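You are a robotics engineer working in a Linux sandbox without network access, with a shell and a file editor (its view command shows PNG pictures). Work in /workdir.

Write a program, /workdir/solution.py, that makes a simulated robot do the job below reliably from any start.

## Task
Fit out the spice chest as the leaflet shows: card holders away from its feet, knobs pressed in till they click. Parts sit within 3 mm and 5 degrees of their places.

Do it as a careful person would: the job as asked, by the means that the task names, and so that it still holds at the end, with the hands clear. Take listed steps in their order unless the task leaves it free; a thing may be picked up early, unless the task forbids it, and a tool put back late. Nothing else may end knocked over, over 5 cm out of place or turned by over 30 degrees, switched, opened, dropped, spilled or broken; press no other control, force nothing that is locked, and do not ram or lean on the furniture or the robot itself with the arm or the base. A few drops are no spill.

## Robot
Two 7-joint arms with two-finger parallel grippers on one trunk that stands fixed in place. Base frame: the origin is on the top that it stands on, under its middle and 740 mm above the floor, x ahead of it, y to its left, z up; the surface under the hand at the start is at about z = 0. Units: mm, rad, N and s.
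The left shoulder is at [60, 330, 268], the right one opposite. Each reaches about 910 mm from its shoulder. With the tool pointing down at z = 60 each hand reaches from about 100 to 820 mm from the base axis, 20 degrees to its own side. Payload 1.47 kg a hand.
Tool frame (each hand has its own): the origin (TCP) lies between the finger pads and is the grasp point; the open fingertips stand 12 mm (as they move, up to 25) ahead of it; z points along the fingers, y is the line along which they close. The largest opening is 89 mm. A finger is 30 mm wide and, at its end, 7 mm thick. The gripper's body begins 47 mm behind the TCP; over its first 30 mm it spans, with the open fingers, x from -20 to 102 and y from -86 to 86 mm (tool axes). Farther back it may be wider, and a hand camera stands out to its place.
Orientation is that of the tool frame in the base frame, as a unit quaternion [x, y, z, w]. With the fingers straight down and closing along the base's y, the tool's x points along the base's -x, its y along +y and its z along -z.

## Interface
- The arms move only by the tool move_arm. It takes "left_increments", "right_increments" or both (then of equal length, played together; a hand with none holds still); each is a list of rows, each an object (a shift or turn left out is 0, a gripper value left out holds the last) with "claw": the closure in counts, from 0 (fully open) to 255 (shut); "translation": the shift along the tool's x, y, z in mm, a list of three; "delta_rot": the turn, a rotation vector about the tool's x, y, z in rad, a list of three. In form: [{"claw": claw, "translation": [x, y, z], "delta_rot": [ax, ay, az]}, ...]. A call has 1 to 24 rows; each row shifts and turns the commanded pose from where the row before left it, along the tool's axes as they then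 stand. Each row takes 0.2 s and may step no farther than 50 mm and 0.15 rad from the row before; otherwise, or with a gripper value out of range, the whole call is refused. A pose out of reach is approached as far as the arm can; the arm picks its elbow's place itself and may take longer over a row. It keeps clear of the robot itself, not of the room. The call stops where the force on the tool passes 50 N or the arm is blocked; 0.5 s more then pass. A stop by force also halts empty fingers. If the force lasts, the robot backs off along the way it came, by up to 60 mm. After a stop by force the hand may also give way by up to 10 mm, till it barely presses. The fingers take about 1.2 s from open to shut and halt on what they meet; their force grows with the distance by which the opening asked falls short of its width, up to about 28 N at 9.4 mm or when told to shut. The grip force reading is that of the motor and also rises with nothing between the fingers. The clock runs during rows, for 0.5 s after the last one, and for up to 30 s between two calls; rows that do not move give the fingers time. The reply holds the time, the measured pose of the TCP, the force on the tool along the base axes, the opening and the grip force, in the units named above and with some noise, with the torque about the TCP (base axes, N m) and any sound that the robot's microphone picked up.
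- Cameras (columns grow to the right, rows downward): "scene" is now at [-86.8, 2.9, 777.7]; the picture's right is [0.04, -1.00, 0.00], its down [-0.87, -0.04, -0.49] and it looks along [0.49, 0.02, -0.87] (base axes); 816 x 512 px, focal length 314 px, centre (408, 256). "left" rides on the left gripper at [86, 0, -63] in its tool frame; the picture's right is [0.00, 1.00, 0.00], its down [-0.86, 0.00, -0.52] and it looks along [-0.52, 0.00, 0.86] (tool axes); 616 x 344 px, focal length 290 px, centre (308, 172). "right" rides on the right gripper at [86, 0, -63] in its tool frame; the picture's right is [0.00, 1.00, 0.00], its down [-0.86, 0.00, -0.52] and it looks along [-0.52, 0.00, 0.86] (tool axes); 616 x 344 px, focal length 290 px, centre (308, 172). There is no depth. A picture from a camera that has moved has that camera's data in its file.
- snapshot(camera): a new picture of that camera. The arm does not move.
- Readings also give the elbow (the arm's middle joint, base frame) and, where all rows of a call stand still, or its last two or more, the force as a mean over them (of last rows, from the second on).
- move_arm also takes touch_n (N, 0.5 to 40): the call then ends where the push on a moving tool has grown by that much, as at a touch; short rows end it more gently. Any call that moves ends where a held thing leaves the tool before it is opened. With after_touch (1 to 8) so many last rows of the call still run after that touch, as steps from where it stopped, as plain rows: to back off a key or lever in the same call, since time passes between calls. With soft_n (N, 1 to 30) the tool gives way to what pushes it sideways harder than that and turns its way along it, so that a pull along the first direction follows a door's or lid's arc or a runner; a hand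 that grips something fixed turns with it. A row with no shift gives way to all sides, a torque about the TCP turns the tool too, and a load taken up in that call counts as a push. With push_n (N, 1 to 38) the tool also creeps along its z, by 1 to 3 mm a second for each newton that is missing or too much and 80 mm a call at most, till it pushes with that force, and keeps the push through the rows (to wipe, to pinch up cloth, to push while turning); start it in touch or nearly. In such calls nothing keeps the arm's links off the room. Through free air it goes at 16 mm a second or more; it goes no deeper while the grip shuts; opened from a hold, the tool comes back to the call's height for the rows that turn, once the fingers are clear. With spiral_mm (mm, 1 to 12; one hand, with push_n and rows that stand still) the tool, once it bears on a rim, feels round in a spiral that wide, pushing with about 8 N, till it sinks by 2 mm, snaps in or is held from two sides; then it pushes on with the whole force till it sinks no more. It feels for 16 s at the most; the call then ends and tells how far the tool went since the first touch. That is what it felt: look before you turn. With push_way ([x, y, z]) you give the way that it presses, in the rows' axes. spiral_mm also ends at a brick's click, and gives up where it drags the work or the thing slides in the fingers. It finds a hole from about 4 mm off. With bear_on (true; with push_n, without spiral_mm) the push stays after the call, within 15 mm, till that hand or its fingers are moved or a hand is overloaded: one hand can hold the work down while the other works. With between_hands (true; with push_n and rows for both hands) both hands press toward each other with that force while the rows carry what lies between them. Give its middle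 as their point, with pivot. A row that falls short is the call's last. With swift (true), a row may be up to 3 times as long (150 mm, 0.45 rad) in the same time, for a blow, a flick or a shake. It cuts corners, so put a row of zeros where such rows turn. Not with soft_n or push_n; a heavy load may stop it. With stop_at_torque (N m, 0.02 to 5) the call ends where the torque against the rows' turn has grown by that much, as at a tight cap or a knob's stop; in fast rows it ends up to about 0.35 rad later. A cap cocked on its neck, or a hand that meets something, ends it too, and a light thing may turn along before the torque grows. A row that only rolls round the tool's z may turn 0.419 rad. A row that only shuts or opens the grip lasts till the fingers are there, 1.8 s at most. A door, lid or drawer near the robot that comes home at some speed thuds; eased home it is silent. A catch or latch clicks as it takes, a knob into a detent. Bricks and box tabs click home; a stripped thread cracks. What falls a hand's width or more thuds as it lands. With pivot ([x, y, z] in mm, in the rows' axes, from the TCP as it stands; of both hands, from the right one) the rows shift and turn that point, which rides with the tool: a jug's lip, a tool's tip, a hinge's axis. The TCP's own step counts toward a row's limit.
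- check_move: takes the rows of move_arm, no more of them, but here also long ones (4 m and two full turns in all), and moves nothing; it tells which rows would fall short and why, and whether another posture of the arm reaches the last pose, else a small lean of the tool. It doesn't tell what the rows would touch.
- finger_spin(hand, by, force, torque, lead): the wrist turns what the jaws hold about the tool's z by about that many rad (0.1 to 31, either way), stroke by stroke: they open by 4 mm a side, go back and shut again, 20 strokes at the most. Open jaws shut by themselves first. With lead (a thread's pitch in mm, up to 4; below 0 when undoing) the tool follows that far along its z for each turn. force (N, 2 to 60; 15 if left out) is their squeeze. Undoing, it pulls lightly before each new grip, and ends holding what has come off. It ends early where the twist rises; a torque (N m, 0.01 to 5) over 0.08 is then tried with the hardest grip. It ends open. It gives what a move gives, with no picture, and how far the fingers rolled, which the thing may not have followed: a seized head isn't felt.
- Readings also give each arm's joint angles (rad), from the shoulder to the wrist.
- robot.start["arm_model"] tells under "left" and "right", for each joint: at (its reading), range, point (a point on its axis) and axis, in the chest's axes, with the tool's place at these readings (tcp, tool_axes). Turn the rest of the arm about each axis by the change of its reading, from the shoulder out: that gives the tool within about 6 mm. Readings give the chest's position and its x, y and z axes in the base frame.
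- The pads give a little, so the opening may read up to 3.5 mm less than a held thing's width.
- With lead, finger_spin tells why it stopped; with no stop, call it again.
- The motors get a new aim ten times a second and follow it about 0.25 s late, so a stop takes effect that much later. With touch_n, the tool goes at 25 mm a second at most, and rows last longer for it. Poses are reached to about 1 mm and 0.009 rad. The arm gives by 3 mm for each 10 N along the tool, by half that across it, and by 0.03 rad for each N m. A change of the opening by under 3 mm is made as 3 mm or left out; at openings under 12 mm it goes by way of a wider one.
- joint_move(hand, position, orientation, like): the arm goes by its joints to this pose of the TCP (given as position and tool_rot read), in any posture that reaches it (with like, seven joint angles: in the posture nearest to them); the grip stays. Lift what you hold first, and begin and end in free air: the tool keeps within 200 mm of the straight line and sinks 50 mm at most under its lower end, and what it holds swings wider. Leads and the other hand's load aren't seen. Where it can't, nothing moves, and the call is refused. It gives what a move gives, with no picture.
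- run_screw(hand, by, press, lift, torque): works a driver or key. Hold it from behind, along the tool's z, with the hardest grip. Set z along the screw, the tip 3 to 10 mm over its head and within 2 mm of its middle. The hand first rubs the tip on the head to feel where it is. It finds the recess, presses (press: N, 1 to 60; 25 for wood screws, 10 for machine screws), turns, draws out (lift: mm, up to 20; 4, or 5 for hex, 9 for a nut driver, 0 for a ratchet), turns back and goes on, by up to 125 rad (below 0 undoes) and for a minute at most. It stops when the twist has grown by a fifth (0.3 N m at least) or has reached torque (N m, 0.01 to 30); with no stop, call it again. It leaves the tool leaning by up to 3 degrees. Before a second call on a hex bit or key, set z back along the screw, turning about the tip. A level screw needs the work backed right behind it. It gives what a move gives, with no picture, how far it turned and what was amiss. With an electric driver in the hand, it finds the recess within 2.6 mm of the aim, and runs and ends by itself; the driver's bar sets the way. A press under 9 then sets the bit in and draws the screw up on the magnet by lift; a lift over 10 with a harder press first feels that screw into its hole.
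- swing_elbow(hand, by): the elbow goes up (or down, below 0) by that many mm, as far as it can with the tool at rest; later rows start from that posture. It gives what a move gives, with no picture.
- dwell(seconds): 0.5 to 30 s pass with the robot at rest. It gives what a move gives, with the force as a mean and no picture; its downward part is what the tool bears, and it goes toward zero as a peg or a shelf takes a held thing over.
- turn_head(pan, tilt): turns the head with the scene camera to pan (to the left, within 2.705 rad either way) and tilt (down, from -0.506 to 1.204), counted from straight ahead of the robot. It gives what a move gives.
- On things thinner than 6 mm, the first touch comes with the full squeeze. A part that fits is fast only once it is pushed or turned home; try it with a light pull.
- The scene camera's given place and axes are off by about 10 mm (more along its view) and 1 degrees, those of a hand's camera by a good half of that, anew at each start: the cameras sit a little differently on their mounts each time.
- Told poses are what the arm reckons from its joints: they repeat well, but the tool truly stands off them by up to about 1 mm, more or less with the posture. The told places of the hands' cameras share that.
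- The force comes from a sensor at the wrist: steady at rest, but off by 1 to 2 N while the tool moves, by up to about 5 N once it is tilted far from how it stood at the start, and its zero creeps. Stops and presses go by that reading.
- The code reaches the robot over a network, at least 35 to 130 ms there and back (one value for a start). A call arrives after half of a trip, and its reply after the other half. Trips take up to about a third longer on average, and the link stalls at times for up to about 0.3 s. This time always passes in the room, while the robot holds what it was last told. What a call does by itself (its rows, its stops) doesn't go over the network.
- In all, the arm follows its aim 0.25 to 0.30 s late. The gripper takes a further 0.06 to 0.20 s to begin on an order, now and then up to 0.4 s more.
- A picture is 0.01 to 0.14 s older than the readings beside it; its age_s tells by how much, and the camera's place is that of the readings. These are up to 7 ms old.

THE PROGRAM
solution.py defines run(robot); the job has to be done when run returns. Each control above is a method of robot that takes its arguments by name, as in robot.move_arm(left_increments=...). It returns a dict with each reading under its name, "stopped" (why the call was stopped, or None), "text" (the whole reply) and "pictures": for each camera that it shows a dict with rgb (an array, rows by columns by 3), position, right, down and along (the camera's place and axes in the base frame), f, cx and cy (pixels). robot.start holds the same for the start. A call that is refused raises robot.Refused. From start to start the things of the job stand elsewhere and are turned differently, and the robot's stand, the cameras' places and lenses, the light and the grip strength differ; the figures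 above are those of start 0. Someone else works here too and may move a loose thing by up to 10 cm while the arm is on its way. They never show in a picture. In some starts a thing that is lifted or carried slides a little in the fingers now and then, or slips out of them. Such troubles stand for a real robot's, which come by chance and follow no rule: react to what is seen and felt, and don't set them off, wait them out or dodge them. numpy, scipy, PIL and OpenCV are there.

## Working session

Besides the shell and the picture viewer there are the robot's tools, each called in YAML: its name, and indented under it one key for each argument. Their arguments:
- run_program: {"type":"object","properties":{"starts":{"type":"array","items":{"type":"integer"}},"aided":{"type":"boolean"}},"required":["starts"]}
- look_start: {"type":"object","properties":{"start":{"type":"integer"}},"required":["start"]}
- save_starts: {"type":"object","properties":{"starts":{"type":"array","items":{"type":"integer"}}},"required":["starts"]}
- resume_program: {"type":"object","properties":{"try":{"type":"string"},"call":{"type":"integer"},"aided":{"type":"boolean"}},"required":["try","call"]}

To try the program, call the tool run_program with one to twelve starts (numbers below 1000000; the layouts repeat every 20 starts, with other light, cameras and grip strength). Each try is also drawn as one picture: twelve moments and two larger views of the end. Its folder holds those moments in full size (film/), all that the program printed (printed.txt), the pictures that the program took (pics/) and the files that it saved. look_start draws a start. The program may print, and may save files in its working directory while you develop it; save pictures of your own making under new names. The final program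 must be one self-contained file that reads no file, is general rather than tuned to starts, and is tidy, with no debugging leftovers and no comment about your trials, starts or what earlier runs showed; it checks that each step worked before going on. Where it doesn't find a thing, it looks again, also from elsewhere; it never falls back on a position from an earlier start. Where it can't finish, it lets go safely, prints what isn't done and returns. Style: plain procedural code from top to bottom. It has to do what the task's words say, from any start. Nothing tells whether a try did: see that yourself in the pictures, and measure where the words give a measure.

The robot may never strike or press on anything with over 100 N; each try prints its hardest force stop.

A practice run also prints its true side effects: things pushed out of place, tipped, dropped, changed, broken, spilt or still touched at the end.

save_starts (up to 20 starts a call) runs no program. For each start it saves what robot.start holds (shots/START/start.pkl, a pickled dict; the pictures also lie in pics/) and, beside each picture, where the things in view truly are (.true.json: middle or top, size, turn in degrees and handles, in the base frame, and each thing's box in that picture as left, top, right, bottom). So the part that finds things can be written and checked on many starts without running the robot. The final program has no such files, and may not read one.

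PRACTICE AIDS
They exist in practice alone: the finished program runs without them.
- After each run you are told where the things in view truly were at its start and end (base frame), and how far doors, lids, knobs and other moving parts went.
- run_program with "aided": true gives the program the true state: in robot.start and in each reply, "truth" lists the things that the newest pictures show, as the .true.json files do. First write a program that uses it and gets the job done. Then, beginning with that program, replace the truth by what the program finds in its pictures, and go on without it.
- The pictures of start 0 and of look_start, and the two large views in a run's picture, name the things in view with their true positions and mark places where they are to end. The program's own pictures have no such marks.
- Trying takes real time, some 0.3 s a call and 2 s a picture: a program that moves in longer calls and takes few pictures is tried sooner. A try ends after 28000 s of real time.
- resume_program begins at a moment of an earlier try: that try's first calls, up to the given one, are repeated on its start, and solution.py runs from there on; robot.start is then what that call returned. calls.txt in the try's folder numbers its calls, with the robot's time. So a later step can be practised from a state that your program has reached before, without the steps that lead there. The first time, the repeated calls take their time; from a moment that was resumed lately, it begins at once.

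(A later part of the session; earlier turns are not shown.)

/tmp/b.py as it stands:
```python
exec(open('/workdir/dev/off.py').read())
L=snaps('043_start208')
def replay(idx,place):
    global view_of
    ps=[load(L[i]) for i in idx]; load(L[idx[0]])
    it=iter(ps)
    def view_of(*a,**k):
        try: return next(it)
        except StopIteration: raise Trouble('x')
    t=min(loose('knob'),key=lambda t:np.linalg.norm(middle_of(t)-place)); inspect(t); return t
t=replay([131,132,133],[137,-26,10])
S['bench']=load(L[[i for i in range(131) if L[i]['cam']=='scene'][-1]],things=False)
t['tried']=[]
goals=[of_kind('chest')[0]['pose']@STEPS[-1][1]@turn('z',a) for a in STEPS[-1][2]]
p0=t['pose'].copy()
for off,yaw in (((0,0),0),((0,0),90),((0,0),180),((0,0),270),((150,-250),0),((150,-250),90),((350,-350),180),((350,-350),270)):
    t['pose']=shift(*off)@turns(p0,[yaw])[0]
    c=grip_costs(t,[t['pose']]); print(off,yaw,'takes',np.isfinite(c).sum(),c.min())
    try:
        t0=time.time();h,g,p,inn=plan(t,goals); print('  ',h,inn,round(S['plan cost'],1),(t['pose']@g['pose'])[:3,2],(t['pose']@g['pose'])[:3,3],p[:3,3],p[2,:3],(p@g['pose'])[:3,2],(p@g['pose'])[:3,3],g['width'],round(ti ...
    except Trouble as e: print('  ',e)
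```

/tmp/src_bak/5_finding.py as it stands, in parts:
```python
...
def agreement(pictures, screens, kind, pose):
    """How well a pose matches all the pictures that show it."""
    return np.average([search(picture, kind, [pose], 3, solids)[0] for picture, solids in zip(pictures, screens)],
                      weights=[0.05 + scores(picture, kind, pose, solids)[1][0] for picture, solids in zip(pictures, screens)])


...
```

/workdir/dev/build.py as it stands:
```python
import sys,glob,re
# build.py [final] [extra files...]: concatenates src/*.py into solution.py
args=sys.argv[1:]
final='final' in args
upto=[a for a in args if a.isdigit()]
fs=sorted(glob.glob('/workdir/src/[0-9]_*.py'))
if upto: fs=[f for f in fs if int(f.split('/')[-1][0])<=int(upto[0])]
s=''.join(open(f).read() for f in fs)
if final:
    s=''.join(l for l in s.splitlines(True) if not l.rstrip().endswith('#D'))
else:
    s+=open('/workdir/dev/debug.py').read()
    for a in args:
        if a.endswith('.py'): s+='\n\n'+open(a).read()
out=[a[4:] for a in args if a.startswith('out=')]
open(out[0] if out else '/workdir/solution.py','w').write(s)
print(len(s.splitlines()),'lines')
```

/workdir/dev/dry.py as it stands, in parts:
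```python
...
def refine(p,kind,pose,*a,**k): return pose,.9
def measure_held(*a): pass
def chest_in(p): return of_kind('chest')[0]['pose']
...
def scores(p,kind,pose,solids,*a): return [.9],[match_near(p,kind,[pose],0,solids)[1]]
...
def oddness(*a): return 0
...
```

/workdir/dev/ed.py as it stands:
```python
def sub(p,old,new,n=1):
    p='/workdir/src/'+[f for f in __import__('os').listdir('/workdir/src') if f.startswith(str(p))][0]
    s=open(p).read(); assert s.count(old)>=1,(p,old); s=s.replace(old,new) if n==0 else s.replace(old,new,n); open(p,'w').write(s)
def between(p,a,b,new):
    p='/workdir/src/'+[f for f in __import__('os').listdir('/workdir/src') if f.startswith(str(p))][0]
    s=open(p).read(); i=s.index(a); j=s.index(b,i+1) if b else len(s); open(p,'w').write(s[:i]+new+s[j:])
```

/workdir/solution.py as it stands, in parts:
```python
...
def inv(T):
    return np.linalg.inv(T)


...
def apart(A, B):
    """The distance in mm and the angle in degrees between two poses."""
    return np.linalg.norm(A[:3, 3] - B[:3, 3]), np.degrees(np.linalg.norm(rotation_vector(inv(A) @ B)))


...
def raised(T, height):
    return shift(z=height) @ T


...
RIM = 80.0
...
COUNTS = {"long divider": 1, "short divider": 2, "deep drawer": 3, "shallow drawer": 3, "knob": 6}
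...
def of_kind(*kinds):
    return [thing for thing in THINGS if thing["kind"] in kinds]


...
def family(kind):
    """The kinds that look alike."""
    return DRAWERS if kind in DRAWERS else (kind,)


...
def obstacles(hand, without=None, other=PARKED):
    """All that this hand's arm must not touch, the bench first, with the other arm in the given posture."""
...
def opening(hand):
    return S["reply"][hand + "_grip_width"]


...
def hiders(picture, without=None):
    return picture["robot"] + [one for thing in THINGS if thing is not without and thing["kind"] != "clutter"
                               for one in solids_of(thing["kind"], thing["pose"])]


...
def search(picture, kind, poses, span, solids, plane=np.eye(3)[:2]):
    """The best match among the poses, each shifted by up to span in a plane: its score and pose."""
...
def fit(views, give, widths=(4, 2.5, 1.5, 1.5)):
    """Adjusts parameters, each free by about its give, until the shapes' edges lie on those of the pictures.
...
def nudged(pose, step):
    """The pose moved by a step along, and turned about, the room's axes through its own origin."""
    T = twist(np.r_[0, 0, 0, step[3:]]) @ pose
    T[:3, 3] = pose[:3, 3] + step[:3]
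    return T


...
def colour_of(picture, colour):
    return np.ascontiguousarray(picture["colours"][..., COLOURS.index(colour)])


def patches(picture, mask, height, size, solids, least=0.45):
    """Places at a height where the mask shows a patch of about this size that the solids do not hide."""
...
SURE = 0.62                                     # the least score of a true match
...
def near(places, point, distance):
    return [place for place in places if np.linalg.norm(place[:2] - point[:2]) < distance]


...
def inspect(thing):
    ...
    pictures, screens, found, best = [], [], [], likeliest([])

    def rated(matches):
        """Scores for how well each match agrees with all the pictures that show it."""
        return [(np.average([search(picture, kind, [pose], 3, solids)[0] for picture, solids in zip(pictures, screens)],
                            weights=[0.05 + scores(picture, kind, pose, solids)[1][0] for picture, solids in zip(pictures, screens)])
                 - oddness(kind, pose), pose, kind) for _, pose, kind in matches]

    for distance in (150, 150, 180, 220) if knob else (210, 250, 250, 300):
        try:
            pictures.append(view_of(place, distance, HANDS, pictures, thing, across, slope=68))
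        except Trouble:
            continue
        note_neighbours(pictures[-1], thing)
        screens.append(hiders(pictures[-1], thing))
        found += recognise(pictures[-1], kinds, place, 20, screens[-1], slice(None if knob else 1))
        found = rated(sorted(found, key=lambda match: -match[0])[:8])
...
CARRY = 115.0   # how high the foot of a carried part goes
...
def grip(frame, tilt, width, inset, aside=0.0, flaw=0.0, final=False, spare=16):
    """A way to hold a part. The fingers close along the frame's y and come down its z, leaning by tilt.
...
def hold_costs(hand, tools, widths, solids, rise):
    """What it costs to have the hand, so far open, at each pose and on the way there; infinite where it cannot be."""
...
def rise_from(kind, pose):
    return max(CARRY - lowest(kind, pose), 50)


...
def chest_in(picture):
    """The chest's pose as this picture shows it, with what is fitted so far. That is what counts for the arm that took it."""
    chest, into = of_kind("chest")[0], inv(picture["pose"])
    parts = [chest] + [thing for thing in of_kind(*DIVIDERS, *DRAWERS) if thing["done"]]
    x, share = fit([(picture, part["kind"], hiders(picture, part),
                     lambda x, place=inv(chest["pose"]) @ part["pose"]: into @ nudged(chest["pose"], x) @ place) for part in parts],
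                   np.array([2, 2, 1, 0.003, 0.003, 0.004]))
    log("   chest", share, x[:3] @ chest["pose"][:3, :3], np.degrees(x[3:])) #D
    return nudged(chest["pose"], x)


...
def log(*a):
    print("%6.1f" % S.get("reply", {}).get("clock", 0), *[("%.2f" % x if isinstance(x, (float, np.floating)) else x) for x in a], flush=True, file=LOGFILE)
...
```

```bash
cd /workdir; for r in 044_start201 045_start206 046_start208; do echo == $r; grep -v "press\|HEARD" runs/$r/log.txt | cut -c1-200; done
```

```text
== 044_start201
 179.4 PLAN short divider left True 0.25 [622.26 389.26  80.  ] [-0.  0.  1.] -> [474.01 204.38  80.  ] [-0. -0.  1.] lean 0 width 6.00
 185.8    before grip short divider 0.96 1.00 [-0.67  0.22  0.18] 0.12
 191.0    gripped 6.10 [-0.09 -0.25  0.45]
 195.4    chest 0.84 [-0.18 -0.83 -0.03] [-0.11  0.08  0.07]
 201.5    chest 0.80 [-0.26  0.03 -0.62] [0.13 0.2  0.01]
 207.4    held short divider 0.79 0.69 [ 0.18  0.01 -0.32] [ -0.05  -0.01 179.81]
 214.5    chest 0.75 [-0.8  -0.81 -0.44] [0.09 0.12 0.  ]
 220.6    chest 0.81 [-0.05  0.44 -0.77] [ 0.14  0.18 -0.13]
 226.5    held short divider 0.76 0.76 [ 0.49  0.03 -0.19] [   0.15    0.03 -179.93]
 226.5    room 4.23 short 25.92
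 230.1    peck 0 at 48.15 [-0.5 -0.4  0.5] True
 232.9    peck 1 at 47.35 [ 0.  -0.5  0.5] True
 235.4    peck 2 at 46.85 [-0.2 -0.1  0. ] True
 237.9    peck 3 at 48.05 [-0.1 -0.5  0.2] True
 245.1    peck 4 at -0.05 [-0.1  0.   0. ] False
 245.1    seated [-0.1  0.   0. ] 6.10 short 25.92
 253.9    touch -0.78 True
 258.7 DONE short divider
 268.4 inspect short divider -> short divider 0.84 [667.29 343.36  80.  ] [-0. -0.  1.] -135
 268.4 PLAN short divider left True 0.25 [667.29 343.36  80.  ] [-0. -0.  1.] -> [431.5  162.04  80.  ] [-0. -0.  1.] lean 0 width 6.00
 275.2    before grip short divider 0.90 1.00 [0.48 0.41 0.21] 0.31
 280.4    gripped 6.10 [ 0.32 -0.16  0.47]
 285.7    chest 0.87 [-0.28 -0.97  0.31] [-0.15  0.16  0.07]
 291.9    chest 0.81 [-0.51  0.35 -1.24] [ 0.05  0.04 -0.15]
 296.9    held short divider 0.79 0.79 [-0.4   0.11 -0.93] [-0.15  0.21  0.07]
 296.9    room 4.22 short 25.78
 299.8    peck 0 at 47.46 [-0.3 -0.2  0.1] True
 302.5    peck 1 at 46.86 [-0.7  0.   0.2] True
 304.9    peck 2 at 47.36 [-0.1 -0.2  0.1] True
 307.4    peck 3 at 47.46 [-0.3  0.1  0.2] True
 314.4    peck 4 at -1.44 [ 0.5 -0.6  0.7] False
 314.4    seated [ 0.5 -0.6  0.7] 6.10 short 25.78
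 323.0    touch -0.48 True
 327.7 DONE short divider
== 045_start206
1105.8 inspect knob -> knob 0.77 [ 338.41 -207.22    6.85] [-0.97 -0.    0.24] 29
1112.5 inspect knob -> knob 0.82 [ 338.77 -207.17    6.85] [-0.97  0.    0.24] 30
1112.5 PLAN knob left True 0.88 [ 338.77 -207.17    6.85] [-0.97  0.    0.24] -> [270.17 360.03  80.  ] [-0.  0.  1.] lean 38 width 19.00
1125.2    before grip knob 0.88 1.00 [ 0.6  -0.2  -0.08] 0.83
1130.5    table at -2.38 [-0.6  0.4  0.7]
1132.8    gripped 18.40 [-0.42  0.21  0.19]
1138.4    chest 0.64 [ 0.18 -0.69 -0.24] [-0.04 -0.02 -0.04]
1138.4    held knob 0.56 0.83 [ 0.88  0.05 -0.25] [ 0.06  0.43 -0.05]
1138.4    room 5.58 short 2.50
1141.7    peck 0 at 4.88 [-0.2  0.5  0.5] True
1144.0    peck 1 at 6.08 [-0.5  0.4  0.6] True
1146.5    peck 2 at 6.18 [-0.4  0.3  0.4] True
1149.0    peck 3 at 6.08 [-0.5  0.3  0.6] True
1151.7    peck 4 at 5.98 [-0.4  0.3  0.4] True
1155.3    peck 5 at -0.32 [-0.1  0.2  0.4] False
1155.3    seated [-0.1  0.2  0.4] 18.40 short 2.50
1167.8    touch 0.22 True
1173.5 DONE knob
== 046_start208
1318.4    part? knob 0.78 [140.  -27.5  10. ] [147.25 -31.84   6.85] [-0.97  0.    0.24]
1336.1 inspect knob -> knob 0.82 [140.4  -29.67  20.49] [-0.56 -0.   -0.83] -70
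1336.1 PLAN knob right False 11.02 [140.4  -29.67  20.49] [-0.56 -0.   -0.83] -> [306.79  38.24   6.85] [-0.97  0.    0.24] lean 15 width 19.00
1349.9    before grip knob 0.68 1.00 [ 1.58  2.39 -0.15] 19.83
1349.9 TROUBLE the knob is no longer where it was
1362.4 inspect knob -> knob 0.78 [140.49 -30.5   20.49] [-0.56  0.   -0.83] -65
1375.5 inspect knob -> knob 0.75 [142.48 -28.06  20.49] [-0.56  0.   -0.83] -44
1388.5 inspect knob -> knob 0.73 [142.48 -28.06  20.49] [-0.56  0.   -0.83] -44
1388.5 PLAN knob right False 13.00 [142.48 -28.06  20.49] [-0.56  0.   -0.83] -> [193.22  53.91  20.49] [-0.56  0.   -0.83] lean 0 width 19.00
1414.8    before grip knob 0.89 1.00 [-1.94 -1.21 -0.2 ] 11.48
1420.1    gripped 18.80 [ 0.89  0.04 -0.54]
1433.7    put down at 0.12
1448.1 inspect knob -> knob 0.83 [193.38  52.22  20.49] [-0.56 -0.   -0.83] 154
1448.1 PLAN knob right False 7.09 [193.38  52.22  20.49] [-0.56 -0.   -0.83] -> [313.58  50.     6.85] [-0.97  0.    0.24] lean 53 width 19.00
1458.3    before grip knob 0.89 1.00 [-1.23  0.38 -0.07] 2.73
1463.4    gripped 18.40 [ 0.89 -0.18 -0.68]
1476.7    put down at 2.49
1490.5 inspect knob -> knob 0.89 [313.06  49.63   6.85] [-0.97  0.    0.24] 178
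1500.8 inspect knob -> knob 0.91 [314.06  49.81   6.85] [-0.97 -0.    0.24] 179
1500.8 PLAN knob right True 0.89 [314.06  49.81   6.85] [-0.97 -0.    0.24] -> [396.06 155.34  80.  ] [-0. -0.  1.] lean 38 width 19.00
1513.2    before grip knob 0.85 1.00 [-0.91  0.33 -0.06] 1.11
1518.7    table at -2.30 [ 0.7 -0.1  0.3]
1520.7    gripped 18.40 [ 0.88 -0.09 -0.39]
1528.1    chest 0.56 [-0.3  -0.12  0.27] [-0.    0.05  0.07]
1528.1    held knob 0.88 0.90 [ 0.57  0.19 -0.85] [-0.07  1.99  0.06]
1528.1    room 5.11 short 2.50
1531.9    peck 0 at 3.76 [ 1.  -0.1 -0.2] True
1535.1    peck 1 at -1.44 [ 1.3 -0.4  1.1] False
1535.1    seated [ 1.3 -0.4  1.1] 18.40 short 2.50
1545.7    touch 0.32 True
1553.2 DONE knob
```

```bash
cd /workdir; cp -r src /tmp/src_047; python3 dev/build.py final; python3 - <<'E'
import ast,re,collections,builtins,symtable
src=open('/workdir/solution.py').read(); T=ast.parse(src)
names=collections.Counter(n.id for n in ast.walk(T) if isinstance(n,ast.Name) and isinstance(n.ctx,ast.Load))
top=set()
for n in T.body:
    if isinstance(n,(ast.FunctionDef,ast.ClassDef)): top.add(n.name)
    elif isinstance(n,ast.Assign): top|={t.id for t in n.targets if isinstance(t,ast.Name)}
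    elif isinstance(n,(ast.Import,ast.ImportFrom)): top|={a.asname or a.name for a in n.names}
print('unused top',[n for n in top if not names[n]])
for f in ast.walk(T):
    if isinstance(f,ast.FunctionDef):
        loads={n.id for n in ast.walk(f) if isinstance(n,ast.Name) and isinstance(n.ctx,ast.Load)}
        st={n.id for n in ast.walk(f) if isinstance(n,ast.Name) and isinstance(n.ctx,ast.Store)}|{a.arg for a in f.args.args}
        u=[s for s in st-loads if s!='_']
        if u: print('unused in',f.name,u)
def walk(t):
    for s in t.get_symbols():
        if s.is_global() and s.is_referenced() and s.get_name() not in top and not hasattr(builtins,s.get_name()): print('undefined',t.get_name(),s.get_name())
    for c in t.get_children(): walk(c)
walk(symtable.symtable(src,'s','exec'))
print('long lines',sum(len(l)>130 for l in src.split('\n')),max(map(len,src.split('\n'))))
print([l for l in src.split('\n') if re.search(r'log\(|#D|open\(|pickle|truth|\bstart ?\d|trial',l)])
print(sorted(set(re.findall(r'S\["([^"]+)"\]',src))))
E
grep -n "#" solution.py | cut -c1-170; awk 'length>130{print FNR": "length}' solution.py | tr '\n' ' '
```

```text
1995 lines
unused top ['run']
unused in chest_in ['share']
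undefined top x
undefined top y
undefined top x0
undefined top x1
undefined top hole
undefined top kind
undefined top s
undefined top point
undefined top z
long lines 12 140
['    warm, yellow = np.log((rgb[..., 0] + 4) / (rgb[..., 1] + 4)), np.log((rgb[..., 1] + 4) / (rgb[..., 2] + 4))', '        light = sample(np.log(picture["rgb"].mean(2) + 10), at)', '    change = ramp(np.abs(np.log((picture["rgb"] + 10) / (before["rgb"] + 10))).max(2), 0.1, 0.25)']
['aim', 'arms', 'back board', 'bench', 'blanks', 'clicks', 'deep drawer', 'doubts', 'eye', 'knob', 'mount', 'reply', 'robot', 'shallow drawer', 'slots']
27:# ---------------------------------------------------------------- poses
104:# ---------------------------------------------------------------- the arms
165:# Balls that cover an arm: joint point, (axis, distance along it) twice, radius.
224:# ---------------------------------------------------------------- the things
231:HOLE = -4.0   # where a drawer's knob goes, from the middle of its front toward the card holder
234:# The knob's outline from its tip to its crown: height above the shoulder it seats on, and radius.
258:# Each thing as boxes (x from, to, y from, to, z from, to, colour). The origin of a divider or a drawer is the
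259:# middle of its top. The chest's y runs away from its feet, a drawer's y toward its card holder.
277:# What else belongs to a thing: the chest's feet and cleats, the rack's posts, the leaflet's prop.
288:# The ways in which a part may lie, the handiest first.
292:S = {}        # the robot, its latest readings, its arms and what is known about its cameras
293:THINGS = []   # each with its kind and pose; a held one also with its hand and its pose in that hand
386:# ---------------------------------------------------------------- moving
611:# ---------------------------------------------------------------- fitting models to pictures
614:PLANAR = np.array([15, 15, 1e-3, 1e-5, 1e-5, 0.2])   # how far a standing thing's pose may give in a fit
766:# Points on the outline of the open fingers, with its direction there, in tool axes.
988:# ---------------------------------------------------------------- finding things
991:LOOSE = np.array([6, 6, 4, 0.02, 0.02, 0.05])   # how far a pose may give where the camera is in doubt
992:SURE = 0.62                                     # the least score of a true match
1437:# ---------------------------------------------------------------- choosing a grip
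1439:CARRY = 115.0   # how high the foot of a carried part goes
1440:TOPPLE = 15.0   # how far the fingers hold an upturned knob off the bench when they lay it on its side
1619:# ---------------------------------------------------------------- taking and placing parts
1891:# ---------------------------------------------------------------- the job
1893:# The leaflet's steps: each part with its place in the chest, and the turns about the upright that make no difference.
743: 131 927: 137 1176: 136 1192: 139 1297: 133 1333: 133 1351: 133 1556: 133 1625: 140 1690: 132 1758: 135 1809: 139 
```

```bash
cd /workdir; python3 - <<'E'
exec(open('dev/ed.py').read())
sub(6,'''    x, share = fit([(picture, part["kind"], hiders(picture, part),
                     lambda x, place=inv(chest["pose"]) @ part["pose"]: into @ nudged(chest["pose"], x) @ place) for part in parts],
                   np.array([2, 2, 1, 0.003, 0.003, 0.004]))
    log("   chest", share, x[:3]''','''    views = [(picture, part["kind"], hiders(picture, part),
              lambda x, place=inv(chest["pose"]) @ part["pose"]: into @ nudged(chest["pose"], x) @ place) for part in parts]
    x = fit(views, np.array([2, 2, 1, 0.003, 0.003, 0.004]))[0]
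    log("   chest", x[:3]''')
E
python3 dev/build.py final; awk 'length>130{print FNR": "$0}' solution.py
```

```text
1995 lines
743:         edges += [(x + radius * np.cos(t), y + radius * np.sin(t), z, -np.sin(t), np.cos(t), 0) for t in np.arange(16) * np.pi / 8]
927:     gaps, parts = np.dstack(gaps), [np.random.default_rng(0).permutation(part)[:count] for part, count in zip(box_model(kind), (70, 50))]
1176:             places += near(patches(picture, colour_of(picture, "brown"), RIM + 10, 18, solids), of_kind("chest")[0]["pose"][:3, 3], 110)
1192:     for place in near(patches(picture, colour_of(picture, "other"), 0, 80, hiders(picture), 0.3), of_kind("chest")[0]["pose"][:3, 3], 800):
1297:     return sum(COUNTS[one] for one in family(kind)) - sum(thing["done"] or thing["score"] > 0.72 for thing in of_kind(*family(kind)))
1333:                             weights=[0.05 + scores(picture, kind, pose, solids)[1][0] for picture, solids in zip(pictures, screens)])
1351:         if best[0] > (max(0.8, rival + 0.12), 0.76, 0)[len(pictures) - 1] or (best[0] < SURE - 0.06 and (knob or len(pictures) > 1)):
1556:         rows[:, columns] = hold_costs(hand, tools, widths, obstacles(hand, thing), rise_from(kind, poses[0])).reshape(len(poses), -1)
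1625:     return min(ways, key=lambda one: abs(width - one["width"]) * (one is not grip) + apart(one["pose"], grip["pose"])[1] / 20, default=None)
1758:         total = costs[k] + sum(hold_costs(hand, T[facing], np.full(60, OPEN), obstacles(hand, thing), 60) for hand, T in tools.items())
1809:     costs = hold_costs(hand, raised(poses @ inv(thing["held"]), 6), np.full(len(poses), opening(hand) + 10), obstacles(hand, thing), CARRY)
```

```bash
cd /workdir; python3 - <<'E'
exec(open('dev/ed.py').read())
sub(4,'''-np.sin(t), np.cos(t), 0) for t in np.arange(16) * np.pi / 8]''','''-np.sin(t), np.cos(t), 0)
                  for t in np.arange(16) * np.pi / 8]''')
sub(4,'''    gaps, parts = np.dstack(gaps), [np.random''','''    gaps = np.dstack(gaps)
    parts = [np.random''')
sub(5,'''            places += near(patches(picture, colour_of(picture, "brown"), RIM + 10, 18, solids), of_kind("chest")[0]["pose"][:3, 3], 110)
''','''            on_top = patches(picture, colour_of(picture, "brown"), RIM + 10, 18, solids)
            places += near(on_top, of_kind("chest")[0]["pose"][:3, 3], 110)
''')
sub(5,'''    for place in near(patches(picture, colour_of(picture, "other"), 0, 80, hiders(picture), 0.3), of_kind("chest")[0]["pose"][:3, 3], 800):
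''','''    places = patches(picture, colour_of(picture, "other"), 0, 80, hiders(picture), 0.3)
    for place in near(places, of_kind("chest")[0]["pose"][:3, 3], 800):
''')
sub(5,'''    return sum(COUNTS[one] for one in family(kind)) - sum(thing["done"] or thing["score"] > 0.72 for thing in of_kind(*family(kind)))
''','''    known = sum(thing["done"] or thing["score"] > 0.72 for thing in of_kind(*family(kind)))
    return sum(COUNTS[one] for one in family(kind)) - known
''')
between(5,'    def rated(matches):','    for distance in (150, 150','''    def agreement(pose, kind):
        """How well a pose agrees with all the pictures, each weighted by how much of the part it shows."""
        views = list(zip(pictures, screens))
        return np.average([search(picture, kind, [pose], 3, solids)[0] for picture, solids in views],
                          weights=[0.05 + scores(picture, kind, pose, solids)[1][0] for picture, solids in views])

    def rated(matches):
        return [(agreement(pose, kind) - oddness(kind, pose), pose, kind) for _, pose, kind in matches]

''')
sub(5,'''        if best[0] > (max(0.8, rival + 0.12), 0.76, 0)[len(pictures) - 1] or (best[0] < SURE - 0.06 and (knob or len(pictures) > 1)):
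''','''        enough = (max(0.8, rival + 0.12), 0.76, 0)[len(pictures) - 1]
        if best[0] > enough or (best[0] < SURE - 0.06 and (knob or len(pictures) > 1)):
''')
sub(6,'''        rows[:, columns] = hold_costs(hand, tools, widths, obstacles(hand, thing), rise_from(kind, poses[0])).reshape(len(poses), -1)
''','''        holds = hold_costs(hand, tools, widths, obstacles(hand, thing), rise_from(kind, poses[0]))
        rows[:, columns] = holds.reshape(len(poses), -1)
''')
sub(6,'''    return min(ways, key=lambda one: abs(width - one["width"]) * (one is not grip) + apart(one["pose"], grip["pose"])[1] / 20, default=None)
''','''    return min(ways, default=None,
               key=lambda one: abs(width - one["width"]) * (one is not grip) + apart(one["pose"], grip["pose"])[1] / 20)
''')
sub(6,'''obstacles(hand, thing), 60) for hand, T in tools.items())''','''obstacles(hand, thing), 60)
                               for hand, T in tools.items())''')
sub(6,'''    costs = hold_costs(hand, raised(poses @ inv(thing["held"]), 6), np.full(len(poses), opening(hand) + 10), obstacles(hand, thing), CARRY)
''','''    tools = raised(poses @ inv(thing["held"]), 6)
    costs = hold_costs(hand, tools, np.full(len(poses), opening(hand) + 10), obstacles(hand, thing), CARRY)
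''')
E
python3 dev/build.py final; awk 'length>130{print FNR": "$0}' solution.py
sed -e 's/^def feel_in.*/CNT=[0]\ndef feel_in(hand,seat,*a):\n    CNT[0]+=1; glide(hand,raised(seat,6)); return CNT[0]%2==0 and not glide(hand,seat)/' -e 's/^def measure_held(\*a): pass/def measure_held(p,t,*a): NOTES.append(f"{t[\x27kind\x27]} {len(p)} pics")/' dev/dry.py > /tmp/dry2.py
(timeout 400 python3 /tmp/dry2.py 0 2 & timeout 400 python3 /tmp/dry2.py 6 9; wait); python3 /tmp/b.py 2>&1 | head -6
```

```text
2008 lines
0 -135 52s 639 calls {'rt': 14, 2: 112, 3: 28, 4: 1} lL0 sL0 sL0 dL2 dR1 dR1 sL0 sL0 sR0 kR*4 kR1 kR*4 kR1 kL1 kR*8 kR1 kL1 kR*4 kR1 {'long divider 2 pics': 2, 'short divider 2 pics': 4, 'deep drawer 1 pics': 4, 'deep drawer 2 pics': 2, 'knob shown 0.22': 1, 'shallow drawer 1 pics': 3, 'shallow drawer 2 pics': 3, 'knob shown 0.00': 1, 'knob 1 pics': 6, 'knob 2 pics': 6}
6 -90 62s 677 calls {'rt': 19, 2: 117, 3: 26} lL3 sL4 sL4 dL3 dR*5 dR0 dL*5 dR0 sL2 sR0 sR0 kR0 kL*10 kL1 kL*7 kL1 kR1 kL*4 kL1 kL1 {'long divider 2 pics': 2, 'short divider 2 pics': 4, 'deep drawer 1 pics': 8, 'knob shown 0.00': 3, 'NO ROUTE': 2, '   view failed': 2, 'shallow drawer 1 pics': 4, 'shallow drawer 2 pics': 2, 'knob 1 pics': 11, 'knob 2 pics': 1}
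2 0 55s 719 calls {'rt': 12, 2: 141, 3: 18, 4: 1} lR1 sR0 sR0 dL0 dL0 dL*5 dL0 sL1 sR*5 sL0 sL*5 sL0 kL*4 kL1 kR1 kL*4 kL1 kR*4 kL1 kL*5 kL1 kL*8 kR1 {'long divider 2 pics': 2, 'short divider 2 pics': 4, 'deep drawer 1 pics': 4, 'deep drawer 2 pics': 3, 'shallow drawer 1 pics': 5, 'shallow drawer 2 pics': 3, 'knob 1 pics': 7, 'knob 2 pics': 5, 'knob shown 0.01': 1}
9 -135 47s 671 calls {'rt': 12, 2: 115, 3: 32, 4: 4} lL0 sL0 sL0 dR0 dR0 dL*5 dR0 sR5 sL3 sL*5 sR0 kL1 kR*12 kR1 kR4 kR1 kL*7 kR1 kL*7 kL1 {'long divider 2 pics': 2, 'short divider 2 pics': 4, 'deep drawer 1 pics': 4, 'deep drawer 2 pics': 3, 'shallow drawer 1 pics': 4, 'shallow drawer 2 pics': 3, 'knob shown 0.00': 5, 'knob 1 pics': 6, 'knob 2 pics': 6}
1748.5 inspect knob -> knob 0.78 [140.26 -24.31  20.49] [-0.56  0.   -0.83] -21
1748.5 inspect knob -> knob 0.75 [140.26 -24.31  20.49] [-0.56  0.   -0.83] -21
1748.5 inspect knob -> knob 0.76 [140.26 -24.31  20.49] [-0.56  0.   -0.83] -21
(0, 0) 0 takes 36 0.12525576644869466
   right False 12.9 [-0.24  0.09 -0.97] [131.37 -20.97  31.16] [193.22  53.91  20.49] [-0.56  0.   -0.83] [ 0.22 -0.13 -0.97] [201.44  49.17  31.16] 19.0 11.5
(0, 0) 90 takes 55 0.12525576644869466
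```

```bash
cd /workdir; cp solution.py /tmp/final_047.py; rm -rf /tmp/src_047; cp -r src /tmp/src_047; python3 -c "import solution; print('ok')"; rm -rf __pycache__
```

```text
ok
```

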